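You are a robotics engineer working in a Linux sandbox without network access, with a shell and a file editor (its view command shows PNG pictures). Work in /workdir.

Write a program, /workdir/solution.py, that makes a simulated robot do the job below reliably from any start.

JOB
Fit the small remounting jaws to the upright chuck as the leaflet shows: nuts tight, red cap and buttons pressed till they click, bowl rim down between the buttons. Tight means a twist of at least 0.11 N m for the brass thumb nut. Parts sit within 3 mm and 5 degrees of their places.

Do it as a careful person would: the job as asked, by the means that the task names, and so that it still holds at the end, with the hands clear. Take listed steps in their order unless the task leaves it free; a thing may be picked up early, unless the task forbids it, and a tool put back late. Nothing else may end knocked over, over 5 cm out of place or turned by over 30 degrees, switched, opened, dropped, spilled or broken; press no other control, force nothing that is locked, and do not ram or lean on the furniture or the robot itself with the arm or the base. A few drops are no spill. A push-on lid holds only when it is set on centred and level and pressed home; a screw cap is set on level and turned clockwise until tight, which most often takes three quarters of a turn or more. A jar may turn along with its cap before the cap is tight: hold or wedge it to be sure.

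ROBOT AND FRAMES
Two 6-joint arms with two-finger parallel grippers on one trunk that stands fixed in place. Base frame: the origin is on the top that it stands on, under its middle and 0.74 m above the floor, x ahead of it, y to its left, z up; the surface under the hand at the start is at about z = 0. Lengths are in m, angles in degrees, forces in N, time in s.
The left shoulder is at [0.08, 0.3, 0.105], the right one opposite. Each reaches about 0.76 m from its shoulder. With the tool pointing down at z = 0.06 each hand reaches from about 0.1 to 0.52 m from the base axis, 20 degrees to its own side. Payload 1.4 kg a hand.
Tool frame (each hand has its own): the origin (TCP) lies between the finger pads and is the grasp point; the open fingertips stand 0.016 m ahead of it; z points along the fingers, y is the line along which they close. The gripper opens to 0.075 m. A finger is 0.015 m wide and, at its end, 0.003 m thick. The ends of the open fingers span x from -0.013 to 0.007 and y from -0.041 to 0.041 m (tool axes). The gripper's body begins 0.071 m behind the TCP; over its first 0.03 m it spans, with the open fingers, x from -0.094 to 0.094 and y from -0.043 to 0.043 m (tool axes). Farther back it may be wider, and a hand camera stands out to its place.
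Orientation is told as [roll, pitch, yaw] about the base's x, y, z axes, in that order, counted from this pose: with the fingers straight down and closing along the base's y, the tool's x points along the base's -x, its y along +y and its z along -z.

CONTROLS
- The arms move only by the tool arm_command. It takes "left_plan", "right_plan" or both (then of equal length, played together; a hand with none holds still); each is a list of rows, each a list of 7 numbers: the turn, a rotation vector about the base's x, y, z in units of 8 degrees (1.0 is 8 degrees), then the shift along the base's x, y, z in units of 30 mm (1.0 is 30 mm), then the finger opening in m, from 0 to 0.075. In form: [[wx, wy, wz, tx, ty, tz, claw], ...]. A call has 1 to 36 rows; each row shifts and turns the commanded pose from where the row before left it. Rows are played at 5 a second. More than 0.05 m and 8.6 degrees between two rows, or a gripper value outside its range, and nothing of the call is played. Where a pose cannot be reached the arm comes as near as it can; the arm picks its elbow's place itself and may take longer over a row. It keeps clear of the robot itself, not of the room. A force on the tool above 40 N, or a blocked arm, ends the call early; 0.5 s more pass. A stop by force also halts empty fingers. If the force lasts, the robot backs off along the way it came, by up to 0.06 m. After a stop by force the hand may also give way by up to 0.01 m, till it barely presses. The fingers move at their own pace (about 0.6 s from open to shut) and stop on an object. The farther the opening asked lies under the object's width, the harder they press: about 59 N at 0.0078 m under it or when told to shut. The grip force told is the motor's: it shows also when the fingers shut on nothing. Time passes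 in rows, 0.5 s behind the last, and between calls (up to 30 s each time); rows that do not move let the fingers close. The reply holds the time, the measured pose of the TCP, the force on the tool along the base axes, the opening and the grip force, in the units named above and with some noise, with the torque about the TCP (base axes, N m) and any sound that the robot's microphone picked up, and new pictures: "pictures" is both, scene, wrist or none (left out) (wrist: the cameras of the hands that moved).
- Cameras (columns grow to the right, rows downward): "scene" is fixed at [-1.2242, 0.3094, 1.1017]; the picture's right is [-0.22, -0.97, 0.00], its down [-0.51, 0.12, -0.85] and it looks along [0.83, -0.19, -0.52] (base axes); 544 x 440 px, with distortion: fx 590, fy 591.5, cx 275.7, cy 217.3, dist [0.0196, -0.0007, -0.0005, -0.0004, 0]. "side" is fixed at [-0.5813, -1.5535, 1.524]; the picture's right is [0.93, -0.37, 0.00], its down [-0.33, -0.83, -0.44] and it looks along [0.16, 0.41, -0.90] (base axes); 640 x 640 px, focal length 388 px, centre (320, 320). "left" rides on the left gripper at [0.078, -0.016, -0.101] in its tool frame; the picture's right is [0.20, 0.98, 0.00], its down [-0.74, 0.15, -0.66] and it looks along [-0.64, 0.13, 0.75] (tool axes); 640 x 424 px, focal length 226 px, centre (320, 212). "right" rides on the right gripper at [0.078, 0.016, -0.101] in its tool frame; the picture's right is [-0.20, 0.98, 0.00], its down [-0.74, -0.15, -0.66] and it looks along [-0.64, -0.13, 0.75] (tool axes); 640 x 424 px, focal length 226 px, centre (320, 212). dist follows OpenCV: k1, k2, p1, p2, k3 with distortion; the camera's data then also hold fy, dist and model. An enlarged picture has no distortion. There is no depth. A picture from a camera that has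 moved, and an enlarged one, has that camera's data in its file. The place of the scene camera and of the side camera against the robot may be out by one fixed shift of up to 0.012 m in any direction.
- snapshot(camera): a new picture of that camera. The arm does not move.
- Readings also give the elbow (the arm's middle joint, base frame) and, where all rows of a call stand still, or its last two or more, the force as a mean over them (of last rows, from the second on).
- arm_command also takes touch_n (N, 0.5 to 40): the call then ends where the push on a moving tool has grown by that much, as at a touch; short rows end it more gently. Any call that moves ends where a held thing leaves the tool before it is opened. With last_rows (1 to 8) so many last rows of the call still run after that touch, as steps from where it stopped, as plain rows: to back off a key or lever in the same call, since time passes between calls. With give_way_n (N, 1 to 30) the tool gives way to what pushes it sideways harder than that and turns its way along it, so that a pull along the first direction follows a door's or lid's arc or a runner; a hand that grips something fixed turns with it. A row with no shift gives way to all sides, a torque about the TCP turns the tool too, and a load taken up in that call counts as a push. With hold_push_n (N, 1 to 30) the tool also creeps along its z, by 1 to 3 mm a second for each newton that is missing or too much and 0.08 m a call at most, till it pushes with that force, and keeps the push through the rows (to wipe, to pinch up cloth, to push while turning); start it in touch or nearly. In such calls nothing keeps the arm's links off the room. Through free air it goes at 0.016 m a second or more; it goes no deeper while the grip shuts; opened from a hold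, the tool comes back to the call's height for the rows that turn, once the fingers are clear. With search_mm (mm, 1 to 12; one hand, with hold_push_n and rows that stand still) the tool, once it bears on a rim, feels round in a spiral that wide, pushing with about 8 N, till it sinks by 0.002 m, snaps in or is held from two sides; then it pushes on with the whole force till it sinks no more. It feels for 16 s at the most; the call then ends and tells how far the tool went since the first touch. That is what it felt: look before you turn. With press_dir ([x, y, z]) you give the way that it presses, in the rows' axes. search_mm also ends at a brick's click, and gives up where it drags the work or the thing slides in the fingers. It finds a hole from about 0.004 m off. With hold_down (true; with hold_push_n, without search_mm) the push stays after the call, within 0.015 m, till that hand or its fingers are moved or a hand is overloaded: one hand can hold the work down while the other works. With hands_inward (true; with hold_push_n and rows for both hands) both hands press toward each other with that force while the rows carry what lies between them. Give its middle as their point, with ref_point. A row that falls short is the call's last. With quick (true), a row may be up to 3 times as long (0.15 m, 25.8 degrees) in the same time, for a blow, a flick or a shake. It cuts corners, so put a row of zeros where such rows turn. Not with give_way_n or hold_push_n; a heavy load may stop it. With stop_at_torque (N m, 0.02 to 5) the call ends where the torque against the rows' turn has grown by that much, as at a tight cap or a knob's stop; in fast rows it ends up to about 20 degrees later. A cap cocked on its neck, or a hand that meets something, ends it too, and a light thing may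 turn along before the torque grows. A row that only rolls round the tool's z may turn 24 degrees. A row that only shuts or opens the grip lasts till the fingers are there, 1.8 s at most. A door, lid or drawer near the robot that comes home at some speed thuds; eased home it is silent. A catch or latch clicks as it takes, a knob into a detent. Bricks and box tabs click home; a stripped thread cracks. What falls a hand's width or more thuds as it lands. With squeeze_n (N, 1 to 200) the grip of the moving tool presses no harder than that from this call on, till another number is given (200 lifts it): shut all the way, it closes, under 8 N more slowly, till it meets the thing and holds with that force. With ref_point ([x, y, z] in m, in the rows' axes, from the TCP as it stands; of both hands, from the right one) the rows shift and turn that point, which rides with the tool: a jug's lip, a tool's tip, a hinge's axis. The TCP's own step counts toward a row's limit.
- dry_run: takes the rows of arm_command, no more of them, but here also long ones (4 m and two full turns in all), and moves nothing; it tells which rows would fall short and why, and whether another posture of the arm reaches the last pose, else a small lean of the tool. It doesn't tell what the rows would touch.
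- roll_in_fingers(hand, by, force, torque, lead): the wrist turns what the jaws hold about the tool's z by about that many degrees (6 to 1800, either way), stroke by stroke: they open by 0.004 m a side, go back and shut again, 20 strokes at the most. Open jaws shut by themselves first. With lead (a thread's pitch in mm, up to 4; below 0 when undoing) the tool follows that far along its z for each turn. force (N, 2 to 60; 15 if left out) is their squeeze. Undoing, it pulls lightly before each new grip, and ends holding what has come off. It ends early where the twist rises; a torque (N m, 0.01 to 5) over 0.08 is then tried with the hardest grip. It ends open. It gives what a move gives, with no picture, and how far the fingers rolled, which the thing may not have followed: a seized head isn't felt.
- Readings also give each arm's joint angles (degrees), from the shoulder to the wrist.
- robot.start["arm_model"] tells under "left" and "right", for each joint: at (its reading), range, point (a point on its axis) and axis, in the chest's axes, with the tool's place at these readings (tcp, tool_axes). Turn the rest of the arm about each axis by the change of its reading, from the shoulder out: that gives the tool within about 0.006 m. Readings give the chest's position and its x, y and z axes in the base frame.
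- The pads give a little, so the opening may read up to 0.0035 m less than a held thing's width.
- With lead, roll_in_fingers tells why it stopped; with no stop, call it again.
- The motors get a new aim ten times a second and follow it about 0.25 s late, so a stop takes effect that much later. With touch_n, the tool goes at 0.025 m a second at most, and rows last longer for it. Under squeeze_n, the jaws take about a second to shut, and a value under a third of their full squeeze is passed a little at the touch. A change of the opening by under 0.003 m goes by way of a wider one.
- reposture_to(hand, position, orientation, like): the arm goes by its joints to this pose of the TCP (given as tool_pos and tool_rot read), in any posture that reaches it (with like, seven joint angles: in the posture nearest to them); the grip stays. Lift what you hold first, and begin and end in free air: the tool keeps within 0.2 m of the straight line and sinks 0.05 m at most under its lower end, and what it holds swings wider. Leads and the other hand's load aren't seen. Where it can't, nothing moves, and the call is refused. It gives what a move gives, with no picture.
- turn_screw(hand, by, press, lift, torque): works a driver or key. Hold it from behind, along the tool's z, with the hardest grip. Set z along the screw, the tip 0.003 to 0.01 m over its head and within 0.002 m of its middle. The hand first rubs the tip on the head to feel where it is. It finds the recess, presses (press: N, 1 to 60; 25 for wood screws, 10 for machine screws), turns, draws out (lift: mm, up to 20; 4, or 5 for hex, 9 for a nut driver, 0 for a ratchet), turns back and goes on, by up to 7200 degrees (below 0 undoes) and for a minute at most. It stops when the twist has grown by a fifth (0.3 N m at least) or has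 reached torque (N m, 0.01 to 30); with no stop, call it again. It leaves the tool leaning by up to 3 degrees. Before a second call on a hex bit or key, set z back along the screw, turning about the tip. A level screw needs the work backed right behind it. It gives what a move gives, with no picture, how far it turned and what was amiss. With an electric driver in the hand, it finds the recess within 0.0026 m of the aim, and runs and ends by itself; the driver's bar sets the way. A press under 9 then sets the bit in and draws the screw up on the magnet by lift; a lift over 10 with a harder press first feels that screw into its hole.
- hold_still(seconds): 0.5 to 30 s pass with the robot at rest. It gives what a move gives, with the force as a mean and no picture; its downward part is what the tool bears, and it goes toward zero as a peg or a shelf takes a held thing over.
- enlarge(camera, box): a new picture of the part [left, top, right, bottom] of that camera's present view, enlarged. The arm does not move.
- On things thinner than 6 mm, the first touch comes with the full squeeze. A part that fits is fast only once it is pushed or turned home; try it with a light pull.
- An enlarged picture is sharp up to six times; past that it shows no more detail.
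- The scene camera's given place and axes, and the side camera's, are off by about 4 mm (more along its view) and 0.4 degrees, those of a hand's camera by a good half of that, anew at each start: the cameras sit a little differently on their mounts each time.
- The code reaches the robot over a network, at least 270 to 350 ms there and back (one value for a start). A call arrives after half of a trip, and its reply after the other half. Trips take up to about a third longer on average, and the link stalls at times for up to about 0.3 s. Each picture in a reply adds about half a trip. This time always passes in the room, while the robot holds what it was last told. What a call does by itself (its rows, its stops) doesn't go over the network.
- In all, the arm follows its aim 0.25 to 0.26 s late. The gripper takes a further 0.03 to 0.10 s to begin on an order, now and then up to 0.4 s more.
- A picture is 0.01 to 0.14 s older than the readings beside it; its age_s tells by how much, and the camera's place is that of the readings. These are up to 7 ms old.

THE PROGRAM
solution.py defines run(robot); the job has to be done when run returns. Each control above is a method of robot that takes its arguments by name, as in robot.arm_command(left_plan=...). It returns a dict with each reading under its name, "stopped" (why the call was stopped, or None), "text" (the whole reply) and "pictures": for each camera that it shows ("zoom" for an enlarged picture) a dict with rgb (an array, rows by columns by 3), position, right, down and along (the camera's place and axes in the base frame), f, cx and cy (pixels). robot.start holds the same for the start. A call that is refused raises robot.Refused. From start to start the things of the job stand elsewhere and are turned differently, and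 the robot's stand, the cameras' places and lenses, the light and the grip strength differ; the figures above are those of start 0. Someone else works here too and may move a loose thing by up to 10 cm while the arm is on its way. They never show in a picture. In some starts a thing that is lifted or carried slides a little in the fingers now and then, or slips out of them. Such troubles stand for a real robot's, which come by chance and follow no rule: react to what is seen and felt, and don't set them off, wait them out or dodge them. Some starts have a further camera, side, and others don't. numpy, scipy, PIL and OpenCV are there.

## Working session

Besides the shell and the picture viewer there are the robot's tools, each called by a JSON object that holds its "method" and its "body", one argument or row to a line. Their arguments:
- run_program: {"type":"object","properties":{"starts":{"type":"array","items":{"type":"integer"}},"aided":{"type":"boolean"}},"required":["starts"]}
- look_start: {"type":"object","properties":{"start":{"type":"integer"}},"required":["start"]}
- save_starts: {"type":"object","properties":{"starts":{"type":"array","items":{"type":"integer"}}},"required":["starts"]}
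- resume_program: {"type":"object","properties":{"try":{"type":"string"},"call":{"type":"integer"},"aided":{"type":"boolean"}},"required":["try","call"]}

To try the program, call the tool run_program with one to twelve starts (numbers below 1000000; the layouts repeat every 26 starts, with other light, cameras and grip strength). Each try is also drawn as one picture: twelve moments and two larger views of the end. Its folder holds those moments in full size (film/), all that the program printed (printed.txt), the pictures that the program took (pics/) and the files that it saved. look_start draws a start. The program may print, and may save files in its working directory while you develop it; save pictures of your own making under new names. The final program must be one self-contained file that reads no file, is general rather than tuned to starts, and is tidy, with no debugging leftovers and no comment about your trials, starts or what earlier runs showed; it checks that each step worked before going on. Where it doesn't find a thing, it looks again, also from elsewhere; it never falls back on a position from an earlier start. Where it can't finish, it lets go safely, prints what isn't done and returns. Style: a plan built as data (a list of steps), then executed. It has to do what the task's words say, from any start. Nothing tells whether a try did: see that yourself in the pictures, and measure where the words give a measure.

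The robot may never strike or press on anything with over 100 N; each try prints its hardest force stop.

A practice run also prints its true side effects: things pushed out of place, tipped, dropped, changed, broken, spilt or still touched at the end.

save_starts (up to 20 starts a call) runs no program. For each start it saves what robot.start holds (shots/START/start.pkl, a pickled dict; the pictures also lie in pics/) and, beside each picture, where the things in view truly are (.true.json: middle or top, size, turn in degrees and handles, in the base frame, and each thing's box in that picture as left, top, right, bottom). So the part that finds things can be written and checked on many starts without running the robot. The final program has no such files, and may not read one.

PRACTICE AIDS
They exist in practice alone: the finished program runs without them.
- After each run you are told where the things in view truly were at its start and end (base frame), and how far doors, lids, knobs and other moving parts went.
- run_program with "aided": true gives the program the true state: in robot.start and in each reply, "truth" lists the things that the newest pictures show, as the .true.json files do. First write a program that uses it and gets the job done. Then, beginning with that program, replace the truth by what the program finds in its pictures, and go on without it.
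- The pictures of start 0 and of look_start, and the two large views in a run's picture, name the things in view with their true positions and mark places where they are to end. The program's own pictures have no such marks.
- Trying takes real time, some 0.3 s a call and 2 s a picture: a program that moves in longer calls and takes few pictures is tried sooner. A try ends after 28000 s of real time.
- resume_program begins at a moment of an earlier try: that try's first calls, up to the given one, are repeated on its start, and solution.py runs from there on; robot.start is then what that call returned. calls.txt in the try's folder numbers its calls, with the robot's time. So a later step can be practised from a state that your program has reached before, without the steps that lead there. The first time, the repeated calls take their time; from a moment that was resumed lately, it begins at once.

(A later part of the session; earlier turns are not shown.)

```bash
cd /workdir; cat src/e_world.py src/f_routes.py
```

```text
# ---------------------------------------------------------------- what stands where

STOCK = {BOARD: 1, QUARTER: 4, BOWL: 1, CHUCK: 1, CAP: 1, NUT: 4, BUTTON: 8}
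SMALL = (CAP, NUT, BUTTON)
TURNS = {BOARD: np.arange(0, 180, 10) * DEG, QUARTER: np.arange(0, 360, 12) * DEG}
SIGHT = sizes(0.12, 0.12)
REACH = 0.68


class World:
    def __init__(self, robot):
        self.errors = Errors()
        self.hands = []
        self.hands += [Hand(robot, name, self.errors, self.hands) for name in HANDS]
        self.things = []
        self.fitted = []
        self.holes = []
        self.last_seen = {}
        self.failures = []
        self.table = Grid(10 * MM)
        low, high = (extreme([hand.read[:2, 3] for hand in self.hands], axis=0) for extreme in (np.min, np.max))
        x, y, _ = np.moveaxis(self.table.points(), -1, 0)
        self.table.values[(x < high[0] + 0.03) & (y > low[1] - 0.08) & (y < high[1] + 0.08)] = 1

    def all_of(self, shape):
        return [thing for thing in self.things if thing.shape is shape]

    def on_chuck(self, shape):
        return [part for part in self.fitted if part.shape is shape]

    @property
    def chuck(self):
        return self.all_of(CHUCK)[0]

    def missing(self, shape):
        known = self.things + self.fitted + [hand.held for hand in self.hands if hand.held]
        return STOCK[shape] - sum(thing.shape is shape for thing in known)

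    @staticmethod
    def on(board, thing):
        local = carry(inv(board.pose), thing.centre)
        return thing is not board and local[2] > BOARD_TOP and all(abs(local[:2]) < board.shape.points.max(0)[:2])

    def with_parts(self, thing):
        """The thing, and for the chuck all that is fitted to it."""
        return [thing] + [part.within(thing.pose) for part in self.fitted if thing.shape is CHUCK]

    def everything(self, but=None):
        return [piece for thing in self.things if thing is not but for piece in self.with_parts(thing)]

    def around(self, hand, thing):
        """All that may hide the thing from this hand's camera."""
        eye = hand.camera[:3, 3]
        between = np.linspace(eye, thing.centre, 8)
        size = np.ptp(thing.shape.points[:, 1]) / 2 + 0.04 * (thing.shape is CHUCK) + 0.02
        return hand.body() + [other for other in self.everything(but=thing)
                              if apart(between, other.centre).min() < size + np.ptp(other.shape.points[:, 1]) / 2]

    def relief(self, but=None, plus=()):
        bases = [Thing(CHUCK_BASE, shift(*chuck.pose[:2, 3])) for chuck in self.all_of(CHUCK)]
        return Grid(2 * MM).pile(self.everything(but) + bases + list(plus))

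    def unknown(self):
        """How deep each cell lies in the area where no table has been seen, and where a wall may stand."""
        free = (self.table.values > 0) | (Grid(self.table.cell).pile(self.everything()).values > 0)
        free |= ndimage.binary_closing(free, iterations=4)
        depth = Grid(self.table.cell)
        depth.values = ndimage.distance_transform_edt(~free) * depth.cell
        return depth

    def add(self, thing, doubt):
        self.things.append(thing)
        self.errors.add(thing, doubt)

    def remove(self, thing):
        self.last_seen[thing.shape] = thing.centre
        self.things.remove(thing)
        self.errors.remove(thing)

    def look(self, hand, thing, stray=0.0, least=0.5, fewest=20):
        """Fits the thing in the hand's picture, which corrects the places of both. It may have strayed that far."""
        hand.see()
        errors, camera, pivot = self.errors, hand.camera, shift(*thing.centre)
        pieces, others, entries = self.with_parts(thing), self.around(hand, thing), errors.entries(thing)
        turns = thing.shape in TURNS or thing.shape is CHUCK or lean(thing.pose) > 20 * DEG
        errors.loosen(entries, np.array([0, 0, stray / 0.1 * turns, stray, stray, 0]))
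        effect = np.zeros((6, len(errors.state)))
        effect[:, hand.entries] = -lever(thing.centre - hand.tool[:3, 3]) @ hand.effect(hand.read)
        effect[:, entries] = np.eye(6)

        def expected():
            return effect @ errors.spread @ effect.T + np.diag(SIGHT ** 2)

        prior, found = expected(), NO_FIT
        doubt = np.sqrt(np.diag(prior))
        if doubt[3:5].max() < 1.5 * MM:
            found = fit(hand.pictures, camera, pieces, others, pivot, prior, FINE_REACHES)
        if found.quality < least + 0.1:
            count = min(int(doubt[2] / DEG), 18 if thing.shape is CHUCK else 6) * turns
            extent = np.clip(3 * doubt[3:5].max(), 10 * MM, 20 * MM if thing.shape in SMALL else 36 * MM)
            start = scan(hand.pictures[0], camera, pieces, others, pivot, extent, max(2 * MM, extent / 14),
                         np.arange(-count, count + 1) * 2.5 * DEG)
            surprise = np.maximum(norm(start[3:]) / 2 - doubt[3:5].max(), 0) * np.array([0, 0, 0, 1, 1, 1])
            wide = prior + np.diag(surprise ** 2)
            second = fit(hand.pictures, camera, pieces, others, pivot, wide, (5, 4) + FINE_REACHES, start)
            if second.quality > max(found.quality + 0.05, least):
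                errors.loosen(hand.entries[-6:], surprise)
                prior, found = expected(), second
        if found.quality < least or found.count < fewest:
            return False
        errors.learn(effect, prior, found)
        for known in self.things:
            entries, pivot = errors.entries(known), shift(*known.centre)
            known.pose = pivot @ twist(errors.state[entries]) @ inv(pivot) @ known.pose
            errors.state[entries] = 0
        return True

    def measure(self, hand, part, doubt):
        """Fits one part of those on the chuck by itself, after a look at the whole chuck."""
        frame = self.chuck.pose
        thing = part.within(frame)
        others = hand.body() + [other.within(frame) for other in self.fitted if other is not part]
        pivot = thing.pose @ shift(*part.shape.middle)
        found = fit(hand.pictures, hand.camera, [thing], others, pivot, np.diag(doubt ** 2), FINE_REACHES)
        if found.quality > 0.5 and found.count >= 15:
            part.pose = inv(frame) @ pivot @ twist(found.change) @ inv(pivot) @ thing.pose
        return found.quality > 0.5 and found.count >= 15

    def in_view(self, hand, thing):
        camera = hand.camera
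        ahead = thing.centre - camera[:3, 3]
        return (0.03 < ahead @ camera[:3, 2] and norm(ahead) < 0.42
                and hand.pictures[0].inside(hand.pictures[0].project(camera, thing.centre), 10))

    def take_bearings(self, hand):
        """Fits the large things that show in the hand's picture."""
        hand.see()
        for thing in [t for t in self.things if t.shape not in SMALL and self.in_view(hand, t)]:
            self.look(hand, thing, least=0.6)

    def doubles(self, thing):
        """Whether a like thing is already known at this one's place."""
        size = max(0.45 * np.ptp(thing.shape.points[:, 1]), 12 * MM)
        return any(other is not thing and other.shape is thing.shape and apart(other.centre, thing.centre) < size
                   for other in self.everything())

    def find(self, hand, shape):
        """Seeks in the hand's picture the things of this shape that are missing."""
        picture = hand.pictures[0]
        alike = likeness(picture.tints() - hand.green, shape.tint)
        floor = Grid(3 * MM if shape in SMALL else 6 * MM)
        floor.pile(self.all_of(BOARD) if shape in SMALL else [])
        places = (floor.points() + floor.values[..., None] * [0, 0, 1]).reshape(-1, 3)
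        places = places[(apart(places, hand.camera[:3, 3]) < 0.35)
                        & np.any([apart(places, h.foot) < REACH for h in self.hands], axis=0)]
        if shape in (BUTTON, CAP):
            places = places[places[:, 2] > 0]
        rest = shift(-shape.middle[0], 0, CHUCK_TOP * (shape is CHUCK))
        similar = [thing for thing in self.everything() if norm(thing.shape.tint - shape.tint) < 0.3]
        blind = picture.cover(hand.camera, hand.body() + similar)
        seen_from, misses = hand.camera, 0
        for pose in blots(picture, seen_from, alike, blind, Thing(shape, rest), places, TURNS.get(shape, np.zeros(1))):
            correction = hand.camera @ inv(seen_from)
            x, y, _ = carry(correction, pose[:3, 3])
            thing = Thing(shape, level(x, y, pose[2, 3], heading(correction @ pose)) @ rest)
            if self.doubles(thing):
                continue
            self.add(thing, sizes([0.15, 0.15, 0.01], 0.3))
            whole = len(thing.edges(hand.camera[:3, 3]).points)
            seen = self.look(hand, thing, 0.1, 0.55, whole * (0.65 if shape is BOARD else 0.45))
            if not seen or self.doubles(thing):
                self.errors.remove(self.things.pop())
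                misses += 1
            if misses == 4 or self.missing(shape) == 0:
                break

    def take_stock(self, hand):
        """Learns what it can from the hand's picture: missing things, and where there is bare table."""
        hand.see()
        picture = hand.pictures[0]
        if hand.green is None:
            hand.green = table_tint(picture)
        if hand.green is None:
            return
        self.take_bearings(hand)
        for shape in STOCK:
            if self.missing(shape) > 0 and (shape not in SMALL or self.all_of(BOARD)):
                self.find(hand, shape)
        camera, points = hand.camera, self.table.points()
        pixels = picture.project(camera, points)
        shown = picture.inside(pixels) & (norm(points - camera[:3, 3], axis=-1) < 0.5)
        shown &= (points - camera[:3, 3]) @ camera[:3, 2] > 0.03
        tints = picture.sample(pixels, picture.tints()) - hand.green
        self.table.values[shown & (norm(tints[..., :2], axis=-1) < 0.09)] = 1
# ---------------------------------------------------------------- which hand takes what, and how

def grips(low, tilts=(-15, -5, 5, 12, 20, 27, 34, 41)):
    """Tool poses round a part's axis, leaning by these angles, with the fingertips at this height in mm."""
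    on_axis = np.array([-2, 0, 5])
    poses = [turn(1, -tilt * DEG) @ DOWN @ shift(*(-on_axis * MM)) for tilt in tilts]
    return np.array([raised(T, low * MM - carry(T, np.array(FINGER_TIP) * MM)[:, 2].min()) for T in poses])


# width: between the pads; entry: how high over its seat a part first touches;
# lead: the point that has to meet its mate; push: the presses in N that seat it.
Handling = namedtuple("Handling", "width grips spins entry lead push clicks")
ALL_ROUND = np.array([turn(2, a * DEG) for a in range(0, 360, 15)])
ACROSS_QUARTER = np.vstack([turn(2, a * DEG) @ shift(63 * MM) @ turn(2, side * DEG) @ grips(2)
                            for a in (0, -22, 22) for side in (90, -90)])
HANDLING = {
    CAP: Handling(13 * MM, grips(7), ALL_ROUND, 8 * MM, (0, 0, -8 * MM), (9, 14, 20, 27), True),
    QUARTER: Handling(59 * MM, ACROSS_QUARTER, np.eye(4)[None], STUD_HEIGHT, (STUD_RADIUS, 0, 0), (), False),
    NUT: Handling(21 * MM, grips(5), ALL_ROUND, STUD_HEIGHT - PLY, (0, 0, 0), (), False),
    BUTTON: Handling(16.5 * MM, grips(4), ALL_ROUND, 10 * MM, (0, 0, -10 * MM), (9, 14, 20, 27), True),
    BOWL: Handling(43 * MM, grips(56), ALL_ROUND, 16 * MM, (0, 0, 0), (), False),
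}
GRIP_ROOM, RELEASE_ROOM, MAST_ROOM, FOOT_ROOM = 16 * MM, 9 * MM, 70 * MM, 100 * MM
FIRST_TURN, STROKE_STEP = ALL_ROUND[:-7:-1], 7.5 * DEG
NEVER = 200.0


class Place:
    """Where a part is to go: a pose on a thing, or on a part that is fitted to it."""

    def __init__(self, pose, thing=None, part=None):
        self.within, self.thing, self.part = pose, thing, part

    @property
    def pose(self):
        frames = [owner.pose for owner in (self.thing, self.part) if owner]
        return np.linalg.multi_dot([np.eye(4)] + frames + [self.within])


Route = namedtuple("Route", "hand thing grip place")


class Planner:
    """Weighs tool poses by reach, by room for the gripper and by how well the camera sees."""

    def __init__(self, world):
        self.world, self.relief, self.unknown = world, world.relief(), world.unknown()
        self.posts = [(np.zeros(3), MAST_ROOM)] + [(hand.foot, FOOT_ROOM) for hand in world.hands]

    def costs(self, hand, poses, opening, rise, push=0):
        q = hand.rough_angles(poses)
        room = np.minimum(joint_room(q), joint_room(hand.rough_angles(raised(poses, rise)))) / DEG
        cost, within = np.full(room.shape, NEVER), room > 1
        poses, q, room = poses[within], q[within], room[within]
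        points = carry(poses, hand_points(opening))
        sunk = np.maximum(self.relief.at(points) - points[..., 2], 0).max(-1, initial=0) / MM
        elbow = SHOULDER_OUT + UPPER_ARM * np.sin(q[:, 1]) - 0.05
        elbow = hand.foot + ring(elbow, 0, q[:, 0])
        astray = np.maximum(self.unknown.at(points).max(-1, initial=0), self.unknown.at(elbow)) / MM
        crowded = np.max([room - apart(points, post) for post, room in self.posts], axis=(0, 2), initial=0) / MM
        failed = sum(np.exp(-(((q - angles) / (12 * DEG)) ** 2).sum(1))
                     for who, angles in self.world.failures if who is hand)
        tilt = np.arctan2(-poses[:, 2, 0], -poses[:, 2, 2]) / DEG
        overhang = -0.24 * np.sin(q[:, 1:4].sum(1)) - 0.044 * np.cos(q[:, 5])
        short = np.maximum(q[:, 3] + push * overhang / JOINT_STIFFNESS[3] - JOINT_HIGH[3], 0) / DEG
        stretched = np.maximum(-30 - q[:, 2] / DEG, 0)
        cost[within] = (np.maximum(7 - room, 0) + 25 * sunk + 0.3 * astray + ((tilt - 8) / 14) ** 2 + short + 15 * failed
                        + (q[:, 5] / (80 * DEG)) ** 2 + (crowded / 14) ** 2 + (stretched / 10) ** 2)
        return np.minimum(cost, NEVER)

    def taking(self, hand, thing):
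        """The cost of each spin and grip for taking the thing."""
        how = HANDLING[thing.shape]
        return self.costs(hand, thing.pose @ how.spins[:, None] @ how.grips, min(how.width + GRIP_ROOM, WIDE_OPEN), 12 * MM)

    def putting(self, hand, shape, place, held=None):
        """The cost of each spin and grip for putting a part in its place."""
        how = HANDLING[shape]
        poses = place.pose @ how.spins[:, None] @ (how.grips if held is None else inv(held.pose)[None])
        costs = self.costs(hand, poses, how.width + RELEASE_ROOM, how.entry + 7 * MM, 12 * how.clicks)
        return np.max([np.roll(costs, k, axis=0) for k in range(len(FIRST_TURN) * (shape is NUT) + 1)], axis=0)

    def table(self, shape, things, places):
        """The cost for each thing, place, hand and grip."""
        hands = self.world.hands
        takes = np.array([[self.taking(hand, thing).min(0) for hand in hands] for thing in things])
        puts = np.array([[self.putting(hand, shape, place).min(0) for hand in hands] for place in places])
        return np.minimum(takes[:, None] + puts + (shape is QUARTER) * abs(HANDLING[shape].grips[:, 1, 3]) / 0.02, NEVER)

    def route_of(self, thing, place, costs):
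        index, grip = np.unravel_index(costs.argmin(), costs.shape)
        hand, how = self.world.hands[index], HANDLING[thing.shape]
        return Route(hand, thing, how.spins[self.taking(hand, thing)[:, grip].argmin()] @ how.grips[grip], place)

    def outlook(self, thing, seat, things, seats):
        """What the other parts would cost once this one is in this seat."""
        things, seats = [t for t in things if t is not thing], [s for s in seats if s is not seat]
        if not things or not seats:
            return 0.0
        later = Planner(self.world)
        later.relief = self.world.relief(but=thing, plus=[Thing(thing.shape, seat.pose)])
        best = later.table(thing.shape, things, seats).min((2, 3))
        return best[linear_sum_assignment(best)].sum()

    def route(self, shape, seats):
        """The move to a seat that leaves the other parts easiest, or else a move to a stopover."""
        things = self.world.all_of(shape)
        costs = self.table(shape, things, seats)
        best = costs.min((2, 3))
        pairs = np.ndindex(best.shape) if shape is QUARTER else zip(*linear_sum_assignment(best))
        totals = {(i, j): best[i, j] + self.outlook(things[i], seats[j], things, seats)
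                  + 30 * apart(things[i].centre, self.world.chuck.centre) for i, j in pairs if best[i, j] < NEVER}
        if totals:
            i, j = min(totals, key=totals.get)
            return self.route_of(things[i], seats[j], costs[i, j])
        stops = self.stopovers(shape)
        if stops:
            onward = self.table(shape, [Thing(shape, stop.pose) for stop in stops], seats).min((1, 2, 3))
            costs = self.table(shape, things, stops) + onward[:, None, None]
            i, j = np.unravel_index(costs.argmin(), costs.shape)[:2]
            if costs.min() < NEVER:
                return self.route_of(things[i], stops[j], costs[i, j])
        raise Trouble(f"no hand can bring a {shape.name} to its place")

    def place_for(self, hand, seats):
        """The best seat for what the hand holds, or else the best stopover."""
        shape = hand.held.shape
        for places in (seats, self.stopovers(shape)):
            costs = [self.putting(hand, shape, place, hand.held).min() for place in places]
            if min(costs, default=NEVER) < NEVER:
                return places[np.argmin(costs)]
        raise Trouble(f"there is no place for a {shape.name} as it is held")

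    def stopovers(self, shape):
        """Places where a part can be put down to be taken anew: the holes in the board, or bare table."""
        world = self.world
        if HANDLING[shape].clicks:
            return [hole for kind, hole in world.holes if kind is shape and hole.thing in world.things
                    and all(apart(thing.centre, hole.pose[:3, 3]) > 10 * MM for thing in world.all_of(shape))]
        taken = Grid(self.unknown.cell)
        points = taken.points()
        bare = (self.relief.at(points) == 0) & (self.unknown.values == 0)
        bare &= np.all([apart(points, hand.foot) > 0.1 for hand in world.hands], axis=0) & (points[..., 0] > 0.08)
        room = ndimage.distance_transform_edt(bare) * taken.cell
        spots = points[::4, ::4][room[::4, ::4] > np.ptp(shape.points[:, 1]) / 2 + 15 * MM]
        spots = spots[np.argsort(np.max([apart(spots, hand.foot) for hand in world.hands], axis=0))[:8]]
        return [Place(level(*spot, yaw) @ shift(-shape.middle[0])) for spot in spots
                for yaw in (np.arange(0, 360, 45) * DEG if shape is QUARTER else [0])]

    def stroke(self, pose):
        """The hand, the grip and the run of spins that turn a nut at this pose farthest clockwise."""
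        spins = np.array([turn(2, -a) for a in np.arange(0, 4 * np.pi, STROKE_STEP)])
        how, options = HANDLING[NUT], []
        for hand in self.world.hands:
            costs = self.costs(hand, pose @ spins[:, None] @ how.grips, how.width + GRIP_ROOM, 4 * MM)
            for grip, column in zip(how.grips, costs.T):
                runs, count = ndimage.label(column < 20)
                for run in (runs == i + 1 for i in range(count)):
                    options.append((1 / (1 + column[run].mean() / 6) * run.sum(), hand, spins[run] @ grip))
        if not options:
            raise Trouble("no hand can turn a nut")
        return max(options, key=lambda option: option[0])[1:]

    def view(self, point, side):
        """A hand and a pose from which its camera sees the point, from the given side if it can."""
        looks = np.array([turn(1, -tilt * DEG) @ DOWN @ shift(-5 * MM, 0, -0.15) for tilt in (0, 15, 30, 45)])
        poses = shift(*point) @ ALL_ROUND[:, None] @ looks
        costs = np.array([self.costs(hand, poses, WIDE_OPEN, 0) + 4 * abs(hand.rough_angles(poses)[..., 5] - side)
                          for hand in self.world.hands])
        index, spin, look = np.unravel_index(costs.argmin(), costs.shape)
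        return (self.world.hands[index], poses[spin, look]) if costs.min() < NEVER else (None, None)
```

```bash
cd /workdir; cat src/g_skills.py src/h_plan.py; cat x/dev.py; cat x/e5.py; cat sm.py; cat t8.py; cat ed.py
```

```text
# ---------------------------------------------------------------- what the hands do

SURVEY = {"left": [[-25, 12, -17, -16, 0, 9], [3, -9, -5, -15, -5, 91], [-14, -14, 5, -11, -4, 110],
                   [-46, -14, 6, -12, -3, 42]],
          "right": [[-6, -7, -3, -9, 3, -61], [37, -22, 3, -11, 7, -87], [43, -17, 16, -8, 0, 8],
                    [-13, -19, 17, -8, 1, -23]]}
PARKED = np.array([0, -10, -45, -50, 0, 0]) * DEG
PECKS = np.array([[0, 0], [0, 0], [1, 0], [-1, 0], [0, 1], [0, -1], [2, 0], [-2, 0]]) * 0.9 * MM
THREAD_START, PITCH = 6 * MM, 1 * MM
NUT_SQUEEZE, NUT_OPEN, SNUG, TIGHT = 50, 40 * MM, 0.12, 0.17
PATIENCE = 10


class Fitter:
    def __init__(self, robot):
        self.world = World(robot)
        self.refusal = robot.Refused
        self.goal = None

    # -- getting about

    def lifted(self, hand, pose, floor):
        """The pose raised till hand and load are above the floor, leaning outward as far as the arm then needs."""
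        points = hand_points(hand.claw)
        if hand.held:
            points = np.vstack([points, carry(hand.held.pose, hand.held.shape.points)])
        outward = np.cross(unit((pose[:3, 3] - hand.foot) * [1, 1, 0]), [0, 0, 1])
        options = [moved(pose, np.r_[outward * pitch * DEG, 0, 0, 0]) for pitch in range(0, 48, 3)]
        options = np.array([raised(T, max(floor - carry(T, points)[:, 2].min(), 0)) for T in options])
        return options[np.minimum(joint_room(hand.rough_angles(options)), DEG).argmax()]

    def way(self, hand, pose):
        """Aims that lead up, over everything on the table and down to the pose."""
        floor = max(self.world.relief().values.max(), CHUCK_TOP + STUD_HEIGHT) + 22 * MM
        start, end = (self.lifted(hand, T, floor) for T in (hand.tool, pose))
        middle = tool_pose(hand.foot, hand.rough_angles(np.array([start, end])).mean(0))
        middle[:3, 3] = (start[:3, 3] + end[:3, 3]) / 2
        if apart(middle[:3, 3], hand.foot) < 0.2:
            middle[:2, 3] = hand.foot[:2] + 0.2 * unit(middle[:2, 3] - hand.foot[:2])
        start, middle, end, pose = map(hand.reading_at, (start, self.lifted(hand, middle, floor), end, pose))
        return (hand.line(hand.aim, start, 25 * MM) + [start] + hand.swing(start, middle) + hand.swing(middle, end)
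                + [end] + hand.line(end, pose, 25 * MM))

    def park(self, hand):
        if abs(hand.q - PARKED).max() > 10 * DEG:
            hand.play(self.way(hand, tool_pose(hand.foot, PARKED)))

    def clear_for(self, hand):
        for other in self.world.hands:
            if other is not hand:
                self.park(other)

    def visit(self, hand, pose):
        """Goes to the pose and takes stock from there."""
        self.clear_for(hand)
        aims = self.way(hand, pose)
        hand.play(aims + aims[-1:] * 2, pictures="wrist")
        self.world.take_stock(hand)

    def hover(self, hand, pose, height):
        """Comes to rest over the pose, if the way down to it is open too, and takes a picture."""
        self.goal = hand, hand.angles_at(pose)
        self.clear_for(hand)
        aims = self.way(hand, self.lifted(hand, raised(pose, height), 0))
        inward = unit((hand.foot - pose[:3, 3]) * [1, 1, 0]) * 4 * MM
        hand.rehearse(aims, hand.reading_at(shift(*inward) @ pose))
        hand.settle(aims, pictures="wrist")

    def rise(self, hand, height, **options):
        hand.steer(hand.straight(self.lifted(hand, raised(hand.tool, height), 0)), **options)

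    def approach(self, hand, pose):
        """Brings the open fingers from near by to the pose."""
        for tries_left in range(4, -1, -1):
            miss = norm(gap(hand.tool, pose) / sizes(3, [2.5, 2.5, 1.2]))
            if miss < 1 or not tries_left and miss < 2.5:
                return
            hand.steer(hand.straight(pose))
        raise Trouble(f"the {hand.name} hand doesn't get to its place")

    # -- finding things

    def survey(self):
        for hand in self.world.hands:
            hand.set_camera()
            self.world.take_stock(hand)
        for hand, pose in self.lookouts():
            self.visit(hand, pose)
        for shape in STOCK:
            self.search(shape)

    def lookouts(self):
        return [(hand, tool_pose(hand.foot, np.array(angles) * DEG))
                for hand in self.world.hands for angles in SURVEY[hand.name]]

    def search(self, shape):
        """Looks round till no part of this shape is missing: where one was last known, then all over."""
        world = self.world
        if shape in SMALL:
            self.search(BOARD)
        spots = [world.last_seen[shape]] if shape in world.last_seen else []
        spots += [board.centre for board in world.all_of(BOARD) if shape in SMALL]
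        near = (Planner(world).view(spot, side * DEG) for spot in spots for side in (0, 80, -80))
        far = (Planner(world).view(np.array([x, y, 0]), 0) for x in (0.15, 0.3, 0.45) for y in (-0.45, -0.25, 0, 0.25))
        views = itertools.chain(near, self.lookouts(), far)
        while world.missing(shape) > 0:
            hand, pose = next(views, (None, NEVER))
            if pose is NEVER:
                raise GiveUp(f"a {shape.name} is nowhere to be seen")
            if hand and not hand.held:
                hand.claw = WIDE_OPEN
                self.visit(hand, pose)

    def sight(self, hand, thing, stray, fewest=20):
        """Fits a loose thing and what stands round it. What is not where it was is forgotten."""
        world = self.world
        hand.see(carry(thing.pose, thing.shape.points))
        boards = [board for board in world.all_of(BOARD) if world.on(board, thing)]
        lost = [board for board in boards if not world.look(hand, board, stray / 2)]
        if not world.look(hand, thing, stray, fewest=fewest):
            for gone in {thing, *lost, *(t for board in lost for t in world.things if world.on(board, t))}:
                world.remove(gone)
            world.take_stock(hand)
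            raise Trouble(f"a {thing.shape.name} is not where it was")
        near = [t for t in world.things if t.shape in SMALL and t is not thing and world.in_view(hand, t)]
        for other in sorted(near, key=lambda t: apart(t.centre, thing.centre))[:4 * bool(boards)]:
            world.look(hand, other, 0.1 * MM, least=0.65)

    # -- taking and putting

    def pick(self, hand, thing, grip):
        world, how = self.world, HANDLING[thing.shape]
        planned = thing.pose
        hand.claw = min(how.width + GRIP_ROOM, WIDE_OPEN)
        self.hover(hand, thing.pose @ grip, 30 * MM)
        self.sight(hand, thing, 2 * MM)
        if norm(gap(planned @ grip, thing.pose @ grip) / sizes(8, 20)) > 1:
            raise Trouble(f"a {thing.shape.name} has been moved")
        self.approach(hand, thing.pose @ grip)
        hand.grip(0, squeeze_n=200, pictures="wrist")
        if abs(hand.opening - how.width) > 4 * MM:
            raise Trouble(f"the fingers missed a {thing.shape.name}")
        self.sight(hand, thing, 1 * MM, fewest=10)
        hand.held_first = inv(hand.tool) @ thing.pose
        hand.held = Thing(thing.shape, hand.held_first)
        world.holes += [(thing.shape, Place(inv(board.pose) @ thing.pose, board))
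                        for board in world.all_of(BOARD) if how.clicks and world.on(board, thing)]
        world.remove(thing)
        self.rise(hand, 18 * MM)

    def take_aim(self, hand, place):
        """Fits the held part and what it is to go on, in one picture."""
        world, shape = self.world, hand.held.shape
        near = shape.middle + box((-22, 22), (-22, 22), (-10, 10))
        hand.see(np.vstack([carry(hand.tool @ hand.held.pose, shape.points), carry(shift(*place.pose[:3, 3]), near)]))
        if not hand.check_hold():
            raise Trouble(f"a {shape.name} has left the fingers")
        if place.thing and not world.look(hand, place.thing, least=0.4):
            raise Trouble(f"the {place.thing.shape.name} doesn't show as it should")
        if place.part:
            world.measure(hand, place.part, sizes([0.1, 0.1, 0.2], [0.2, 0.2, 0.1]))

    def line_up(self, hand, place, spin, offset):
        """Turns the wrist till the shoulder alone would bring the part onto its mate. Gives the shoulder's turn."""
        how = HANDLING[hand.held.shape]
        for tries_left in range(4, -1, -1):
            self.take_aim(hand, place)
            seat, part = place.pose @ spin, hand.tool @ hand.held.pose
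            lead, mouth = carry(part, how.lead), carry(raised(seat, how.entry), how.lead)
            J = lever(lead - hand.tool[:3, 3]) @ jacobian(hand.foot, hand.q)
            shoulder = (mouth[2] - lead[2]) / J[5, 1]
            aside = carry(turn(2, hand.q[0]), [*offset, 0])
            miss = np.r_[gap(seat, part)[2], (lead + J[3:, 1] * shoulder - mouth - aside)[:2]]
            used = slice(0 if len(how.spins) == 1 else 1, 3)
            if not tries_left or norm((miss / [0.7 * DEG, 0.45 * MM, 0.45 * MM])[used]) < 1:
                return np.eye(6)[1] * (shoulder - 3 * MM / J[5, 1])
            turns = np.linalg.solve(J[2:5][used, 3:6 - used.start], miss[used])
            hand.steer([hand.q - np.r_[0, 0, 0, turns, 0][:6]], pictures="wrist")

    def put(self, hand, place):
        """Brings the held part into its place, makes sure that it is in, and lets go."""
        shape, how = hand.held.shape, HANDLING[hand.held.shape]
        spin = how.spins[Planner(self.world).putting(hand, shape, place, hand.held).argmin()]
        fitting = place.thing is self.world.chuck
        rest = THREAD_START * (shape is NUT and fitting)

        def over(height, turned=np.eye(4)):
            return raised(place.pose @ spin @ turned, height) @ inv(hand.held.pose)

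        def height():
            return carry(inv(place.pose @ spin) @ hand.tool @ hand.held.pose, how.lead)[2] - how.lead[2] - rest

        def pull(pose):
            hand.press(pose, -5)
            if height() > 3 * MM:
                raise Trouble(f"a {shape.name} doesn't hold in its place")

        self.hover(hand, over(0), how.entry + 18 * MM)
        self.take_aim(hand, place)
        hand.clicked = False
        for offset in PECKS:
            hand.steer(hand.straight(over(how.entry + 5 * MM)), pictures="wrist")
            dip = self.line_up(hand, place, spin, offset)
            hand.drive([hand.q + dip * share for share in (0.4, 0.7, 1)])
            hand.press(over(rest), 3)
            if 3.5 * MM < height() < how.entry - 2 * MM:
                hand.press(over(rest), 7)
            if height() < 3.5 * MM:
                break
            hand.relax()
        else:
            raise Trouble(f"a {shape.name} doesn't go into its place")
        if how.clicks and fitting:
            for force in how.push:
                if not hand.clicked:
                    hand.press(over(0), force)
            if not hand.clicked:
                pull(over(0))
        if rest:
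            hand.follow([over(rest, turned) for turned in FIRST_TURN], 3)
            pull(over(rest, FIRST_TURN[-1]))
        hand.relax()
        hand.held = None
        hand.grip(min(how.width + RELEASE_ROOM, WIDE_OPEN))
        self.rise(hand, 30 * MM, pictures="wrist")

    def confirm(self, hand, part):
        """Tells whether the part shows where it was fitted."""
        world, seat = self.world, part.pose
        hand.see(carry(world.chuck.pose @ seat, part.shape.points))
        world.look(hand, world.chuck, least=0.4)
        if not world.measure(hand, part, sizes(3, 1)):
            return False
        return norm(part.centre - carry(seat, part.shape.middle)) < 3 * MM and lean(part.pose) < 7 * DEG

    def tighten(self, nut):
        """Spins the nut down stroke by stroke, then turns it slowly till it holds against the full twist."""
        world = self.world
        seat = Place(level(*nut.pose[:2, 3], PLY), world.chuck)
        hand, stroke = Planner(world).stroke(seat.pose)
        hand.claw, snug = NUT_OPEN, False
        self.hover(hand, seat.pose @ stroke[0], 25 * MM)
        hand.see(carry(seat.pose, NUT.points))
        if not world.look(hand, world.chuck, least=0.35):
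            raise Trouble("the chuck doesn't show as it should")
        for _ in range(int(1.5 * THREAD_START / PITCH * 2 * np.pi / STROKE_STEP / len(stroke)) + 4):
            poses = raised(seat.pose @ stroke, nut.pose[2, 3] - PLY)
            self.approach(hand, poses[0])
            hand.grip(0, squeeze_n=NUT_SQUEEZE)
            if abs(hand.opening - HANDLING[NUT].width) > 3 * MM:
                raise Trouble("the fingers missed a nut")
            if snug:
                reply = hand.follow(poses[1:6], 1, stop_at_torque=TIGHT)
            else:
                reply = hand.follow(poses[:0:-3][::-1], 1, stop_at_torque=SNUG, quick=True)
            resisted = "torque" in (reply["stopped"] or "")
            reached = np.argmin([norm(gap(pose, hand.tool)[:3]) for pose in poses])
            nut.pose = shift(*nut.pose[:2, 3], max(nut.pose[2, 3] - PITCH * reached * STROKE_STEP / (2 * np.pi), PLY))
            if reply["stopped"]:
                hand.relax()
            hand.grip(NUT_OPEN)
            if snug and resisted:
                break
            snug = resisted
            hand.follow(poses[:max(reached, 1):3][::-1], 0, quick=True)
        else:
            raise Trouble("a nut doesn't get tight")
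        self.rise(hand, 30 * MM, pictures="wrist")
        nut.pose = seat.within
        for quarter in world.on_chuck(QUARTER):
            if apart(quarter.centre, nut.centre) < 25 * MM:
                quarter.pose = turn(2, heading(quarter.pose))
        if not self.confirm(hand, nut):
            raise Trouble("a nut isn't down on its quarter")

    # -- the steps of the job

    def persist(self, attempt, *arguments):
        """Repeats the attempt till it runs without trouble."""
        for tries_left in range(PATIENCE, -1, -1):
            try:
                return attempt(*arguments)
            except (Trouble, self.refusal) as trouble:
                if not tries_left:
                    raise GiveUp(trouble)
                print("Trying again:", trouble)
                self.recover()

    def recover(self):
        """Marks the posture that failed, and brings what is known of the fingers up to date."""
        self.world.failures += [self.goal] * bool(self.goal)
        self.goal = None
        for hand in self.world.hands:
            with contextlib.suppress(Trouble):
                hand.relax()
            if hand.held and hand.opening < HANDLING[hand.held.shape].width - 5 * MM:
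                self.world.last_seen[hand.held.shape] = hand.tool[:3, 3] * [1, 1, 0]
                hand.held = None
            if not hand.held and hand.claw == 0:
                with contextlib.suppress(Trouble):
                    hand.grip(min(hand.opening + GRIP_ROOM, WIDE_OPEN))

    def find_all(self):
        self.persist(self.survey)

    def move_one(self, shape, seats):
        """Takes a part to one of the seats, or to a stopover. Gives the seat that was filled."""
        world = self.world
        hand = next((hand for hand in world.hands if hand.held), None)
        if hand:
            place = Planner(world).place_for(hand, seats)
        else:
            self.search(shape)
            hand, thing, grip, place = Planner(world).route(shape, seats)
            self.pick(hand, thing, grip)
        self.put(hand, place)
        if place not in seats:
            world.add(Thing(shape, place.pose), sizes([0.2, 0.2, 1], [1.5, 1.5, 0.3]))
            return None
        part = Thing(shape, raised(inv(world.chuck.pose) @ place.pose, THREAD_START * (shape is NUT)))
        world.fitted.append(part)
        if not self.confirm(hand, part) and shape not in SMALL:
            world.fitted.remove(part)
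            world.add(part.within(world.chuck.pose), sizes(2, 3))
            raise Trouble(f"a {shape.name} doesn't sit in its place")
        return place

    def fit_parts(self, shape, seats):
        seats = seats(self.world)
        for _ in range(3 * len(seats) + 3):
            filled = self.persist(self.move_one, shape, seats)
            seats = [seat for seat in seats if seat is not filled]
            if not seats:
                return
        raise GiveUp(f"a {shape.name} can't be brought to its place")

    def tighten_nuts(self):
        for nut in self.world.on_chuck(NUT):
            self.persist(self.tighten, nut)

    def stand_clear(self):
        """Puts down what a hand still holds, and takes both hands away."""
        for hand in self.world.hands:
            if hand.held:
                self.put(hand, Planner(self.world).place_for(hand, []))
            self.park(hand)


# ---------------------------------------------------------------- the job

def on_chuck(poses):
    return lambda world: [Place(pose, world.chuck) for pose in poses]


def on_quarters(poses):
    return lambda world: [Place(pose, world.chuck, quarter) for quarter in world.on_chuck(QUARTER) for pose in poses]


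JAWS = [turn(2, a * DEG) for a in (0, 90, 180, 270)]
STUDS = [jaw @ shift(STUD_RADIUS, 0, PLY) for jaw in JAWS]
OUTERMOST_HOLES = [turn(2, side * BUTTON_ANGLE) @ shift(BUTTON_RADIUS, 0, PLY) for side in (1, -1)]

Step = namedtuple("Step", "words action arguments")
PLAN = [
    Step("find the chuck and all the parts", Fitter.find_all, ()),
    Step("press the red cap into the bore", Fitter.fit_parts, (CAP, on_chuck([shift(z=-BORE_DEPTH)]))),
    Step("set the four quarters on their studs and pins", Fitter.fit_parts, (QUARTER, on_chuck(JAWS))),
    Step("start the four thumb nuts on the studs", Fitter.fit_parts, (NUT, on_chuck(STUDS))),
    Step("screw the nuts tight", Fitter.tighten_nuts, ()),
    Step("press the eight buttons into the outermost holes", Fitter.fit_parts, (BUTTON, on_quarters(OUTERMOST_HOLES))),
    Step("set the bowl rim down between the buttons", Fitter.fit_parts, (BOWL, on_chuck([shift(z=PLY)]))),
]


def run(robot):
    fitter = Fitter(robot)
    for index, step in enumerate(PLAN):
        try:
            step.action(fitter, *step.arguments)
        except GiveUp as reason:
            print(f"Gave up: {reason}. Not done:", "; ".join(left.words for left in PLAN[index:]))
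            break
    else:
        print("All steps are done.")
    try:
        fitter.persist(fitter.stand_clear)
    except GiveUp as reason:
        print(f"The hands aren't clear: {reason}")


# ======== development wrapper (never part of the final program)
import re as _re, pickle as _pk, time as _tm, sys as _sys, os as _os, functools as _ft
from PIL import Image as _Im
np.set_printoptions(precision=2,suppress=True,linewidth=200)
U=np.r_[[DEG]*3,[MM]*3]
class D: t=0;calls=0;robot=None;fit=None;n=0;t0=_tm.time();fitter=None;f=open('log.txt','w');reply=None;verbose=True;pics=0
def L(*a):
    print('%6.1f #%d'%(D.t,D.calls),*a,file=D.f,flush=True)
class Rob:
    def __init__(s,r): s.r=r;s.start=r.start;s.Refused=r.Refused
    def __getattr__(s,n):
        f=getattr(s.r,n)
        def g(**k):
            D.calls+=1;r=f(**k);D.t=r.get('t',D.t);D.pics+=len(r.get('pictures',{}))
            if 't' in r: D.reply=r
            ex=[l for l in r['text'].split('\n') if l.strip() and not _re.match(r'(t|chest \w+|(left|right)_(tool_pos|tool_rot|force|moment|opening|finger_force|joint angles|elbow|mean force)):|.* joints allow|head pan|stops so far',l)]
            if ex and n not in('enlarge','snapshot') and not (n=='dry_run' and 'would fall' not in r['text']): L('   <<',ex)
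            return r
        return g
_SH={id(v):k for k,v in list(globals().items()) if isinstance(v,Shape)}
def dump(name,obj):
    def enc(o,seen):
        if id(o) in seen: return ('ref',id(o))
        if isinstance(o,Shape): return ('shape',_SH[id(o)])
        if isinstance(o,Rob): return ('robot',)
        if isinstance(o,type): return ('raw',Exception)
        if isinstance(o,list): return ('list',[enc(v,seen) for v in o])
        if isinstance(o,tuple): return ('tuple',[enc(v,seen) for v in o])
        if isinstance(o,dict): return ('dict',[(enc(k,seen),enc(v,seen)) for k,v in o.items()])
        if type(o).__name__ in globals() and hasattr(o,'__dict__'):
            seen[id(o)]=o;d=dict(o.__dict__)
            if isinstance(o,Picture): d['rgb']=d['rgb'].astype(np.float16)
            return ('obj',type(o).__name__,id(o),[(k,enc(v,seen)) for k,v in d.items()])
        return ('raw',o)
    _pk.dump(enc(obj,{}),open(name,'wb'))
def load(name,robot=None):
    import __main__
    if not hasattr(__main__,'Refused'): __main__.Refused=Exception
    seen={}
    def dec(e):
        k=e[0]
        if k=='ref': return seen[e[1]]
        if k=='shape': return globals()[e[1]]
        if k=='robot': return robot
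        if k=='list': return [dec(v) for v in e[1]]
        if k=='tuple': return tuple(dec(v) for v in e[1])
        if k=='dict': return {dec(a):dec(b) for a,b in e[1]}
        if k=='obj':
            o=seen[e[2]]=object.__new__(globals()[e[1]])
            for a,v in e[3]: o.__dict__[a]=dec(v)
            if e[1]=='Picture': o.rgb=o.rgb.astype(np.float32)
            return o
        return e[1]
    return dec(_pk.load(open(name,'rb')))
def shot(h,tag):
    w=D.fitter.world
    if not h.pictures: return
    ims=[]
    for p in (h.pictures[0],h.pictures[-1]):
        im=np.clip(p.rgb,0,255).astype(np.uint8).copy()
        th=[t for t in w.everything() if norm(t.centre-h.tool[:3,3])<.25]+h.body()[3:]
        if th:
            e,_=visible_edges(h.camera,th,h.body()[:3])
            for u in p.project(h.camera,e.points):
                if p.inside(u): im[int(round(u[1])):int(round(u[1]))+1+(p.f>300),int(round(u[0])):int(round(u[0]))+1+(p.f>300)]=(255,0,255)
        ims.append(cv2.resize(im,(640,424)) if im.shape[:2]!=(424,640) else im)
    _Im.fromarray(np.hstack(ims)).save('m%04d_%s.jpg'%(D.calls,tag),quality=90)
_fit0=fit
def fit(*a,**k):
    D.fit=f=_fit0(*a,**k);return f
def F(): return 'q%.2f n%d'%(D.fit.quality,D.fit.count),D.fit.change/U
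def hook(cls,name):
    def deco(f):
        old=getattr(cls,name)
        setattr(cls,name,lambda *a,**k:f(old,*a,**k))
    return deco
@hook(World,'look')
def _(old,w,h,t,*a,**k):
    r=old(w,h,t,*a,**k)
    if len(a)<3 and (t.shape not in SMALL or k.get('least')!=.65): L('  look',h.name[0],t.shape.name,r,*F())
    elif len(a)==3 and r: L('  found',t.shape.name,(t.centre/MM).round(),*F())
    return r
@hook(World,'measure')
def _(old,w,h,p,*a,**k):
    r=old(w,h,p,*a,**k);L('  measure',p.shape.name,r,*F())
    return r
@hook(Hand,'check_hold')
def _(old,h):
    r=old(h);L('  hold',r,*F(),'op',h.opening);return r
@hook(Hand,'press')
def _(old,h,q,f,**k):
    r=old(h,q,f,**k);L('  press',f,'F',r.get(h.name+'_mean force'),'off',gap(D.place.pose,h.tool@h.held.pose)[[0,1,3,4,5]]/U[[0,1,3,4,5]] if h.held else h.tool[:3,3]/MM);return r
@hook(Hand,'follow')
def _(old,h,poses,f,**k):
    r=old(h,poses,f,**k)
    if f: L('  follow',len(poses),f,'off',gap(poses[-1],h.tool)[2:]/U[2:],'M',r[h.name+'_moment'][2],'op',h.opening,'sq',h.squeeze)
    return r
@hook(Fitter,'tighten')
def _(old,s,n):
    h,st=Planner(s.world).stroke(s.world.chuck.pose@level(*n.pose[:2,3],PLY));L('TIGHTEN',h.name,len(st)*7.5,'tilt %.0f'%(np.arctan2(-st[0,2,0],-st[0,2,2])/DEG));old(s,n)
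@hook(Fitter,'confirm')
def _(old,s,h,p):
    r=old(s,h,p);L('  confirm',p.shape.name,r,(p.pose[:3,3]/MM).round(1),'lean %.1f'%(lean(p.pose)/DEG));shot(h,'put' if r else 'putfail')
    if not r: dump('confirm%04d.pkl'%D.calls,s)
    return r
@hook(Fitter,'take_aim')
def _(old,s,h,pl):
    D.place=pl
    try: old(s,h,pl)
    except Trouble: shot(h,'aimfail');dump('aim%04d.pkl'%D.calls,s);raise
    how=HANDLING[h.held.shape];P=h.tool@h.held.pose
    L('  aim tip',(carry(P,how.lead)-carry(pl.pose,how.lead))/MM,'lean %.1f'%(lean(P)/DEG))
@hook(Fitter,'line_up')
def _(old,s,h,*a):
    r=old(s,h,*a);shot(h,'lined');
    if 0: dump('lined%04d.pkl'%D.calls,s)
    return r
@hook(Fitter,'pick')
def _(old,s,h,t,g):
    T=t.pose@g;L('PICK',h.name,t.shape.name,(t.centre/MM).round(),'tilt %.0f'%(np.arctan2(-T[2,0],-T[2,2])/DEG),'q',(h.angles_at(T)/DEG).round(),'real %.0f'%(_tm.time()-D.t0))
    try: old(s,h,t,g)
    except Trouble: shot(h,'pickfail');dump('pick%04d.pkl'%D.calls,s);raise
    L('  held',gap(inv(g),h.held.pose)/U,'op',h.opening)
@hook(Fitter,'put')
def _(old,s,h,pl):
    L('PUT',h.name,(pl.pose[:3,3]/MM).round());D.place=pl;r=old(s,h,pl);L('  put ->',h.clicked);return r
@hook(Fitter,'recover')
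def _(old,s):
    L('TROUBLE',_sys.exc_info()[1]);dump('trouble%04d.pkl'%D.calls,s);return old(s)
@hook(Fitter,'fit_parts')
def _(old,s,shape,seats):
    L('STEP',shape.name);dump('step_%s_%d.pkl'%(shape.name,D.calls),s);return old(s,shape,seats)
@hook(Fitter,'tighten_nuts')
def _(old,s):
    L('STEP tighten');dump('step_tighten_%d.pkl'%D.calls,s);return old(s)
PLAN=[Step(p.words,getattr(Fitter,p.action.__name__),p.arguments) for p in PLAN]
@hook(Fitter,'__init__')
def _(old,s,r):
    old(s,r);D.fitter=s
_run=run
def run(robot):
    try: _run(Rob(robot))
    except Exception:
        import traceback;L(traceback.format_exc());print('CRASH',_sys.exc_info()[1])
    finally: L('END real %.0f s, pictures %d'%(_tm.time()-D.t0,D.pics))

def resume(robot,fn):
    R=Rob(robot);f=D.fitter=load('/workdir/runs/'+fn,R);f.refusal=robot.Refused
    for h in f.world.hands: h.both=f.world.hands
    return f
def run(robot):
    try:
        f=resume(robot,'024_start0/step_tighten_237.pkl')
        f.tighten_nuts()
    except Exception:
        import traceback;L(traceback.format_exc())
    L('END real %.0f s, pictures %d'%(_tm.time()-D.t0,D.pics))
import sys,re
# summary of puts: per put, the last aim before each first press and the height reached
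for fn in sys.argv[1:]:
    out=[];shape=None;n=0
    for l in open(fn+'/log.txt'):
        if 'PICK' in l: shape=l.split()[4]
        if ' PUT ' in l: out.append('\n %s %s %s:'%(l.split()[1],shape[:3],l.split()[3][0]));n=0
        if 'aim tip' in l: aim=re.findall(r'-?\d+\.?\d*',l.split('tip')[1]);n+=1
        m=re.search(r'press (\S+) F \[(.*?)\] off \[(.*?)\]',l)
        if m:
            o=[float(v) for v in m[3].split()]
            if m[1]=='3': out.append(' [%dx %s,%s l%s]'%(n,aim[0],aim[1],aim[3]));n=0
            out.append(' %s:%.1f'%(m[1],o[4]))
        if 'heard' in l: out.append(' '+l.split('heard: ')[1].strip("']\n"))
        if 'TROUBLE' in l and 'tight' not in l and 'get to its' not in l and "isn't down" not in l: out.append(' !'+l.split('TROUBLE')[1].strip()[:60])
    print(fn,''.join(out))
from devv import *
exec(open('x/dev.py').read().split('_fit0=fit')[0].replace("open('log.txt','w')","sys.stdout"))
for fn in sorted(glob.glob('runs/024_start*/confirm*.pkl')):
    f=load(fn);w=f.world;h=[h for h in w.hands if len(h.pictures)>1][0]
    c=w.chuck;P=w.with_parts(c)
    r=fit(h.pictures,h.camera,P,h.body(),c.pose,np.diag(sizes(.3,1)**2),FINE_REACHES)
    print(fn[5:],'%.2f'%r.quality,r.shares,end=' ')
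    p=min(w.on_chuck(NUT),key=lambda p:apart(p.within(c.pose).centre,h.tool[:3,3]));t=p.within(c.pose)
    r=fit(h.pictures,h.camera,[t],h.body(),t.pose,np.diag(sizes(3,1)**2),FINE_REACHES);print('nut %.2f'%r.quality,r.change/U)
def sub(fn,a,b):
    fn=fn if '/' in fn else __import__('glob').glob('/workdir/src/%s_*.py'%fn)[0]
    s=open(fn).read();assert s.count(a)==1,(fn,a,s.count(a));open(fn,'w').write(s.replace(a,b))
def between(fn,a,b,new):
    fn=fn if '/' in fn else __import__('glob').glob('/workdir/src/%s_*.py'%fn)[0]
    s=open(fn).read();assert s.count(a)==1,(fn,a,s.count(a));i=s.index(a);j=s.index(b,i) if b else len(s);open(fn,'w').write(s[:i]+new+s[j:])
```

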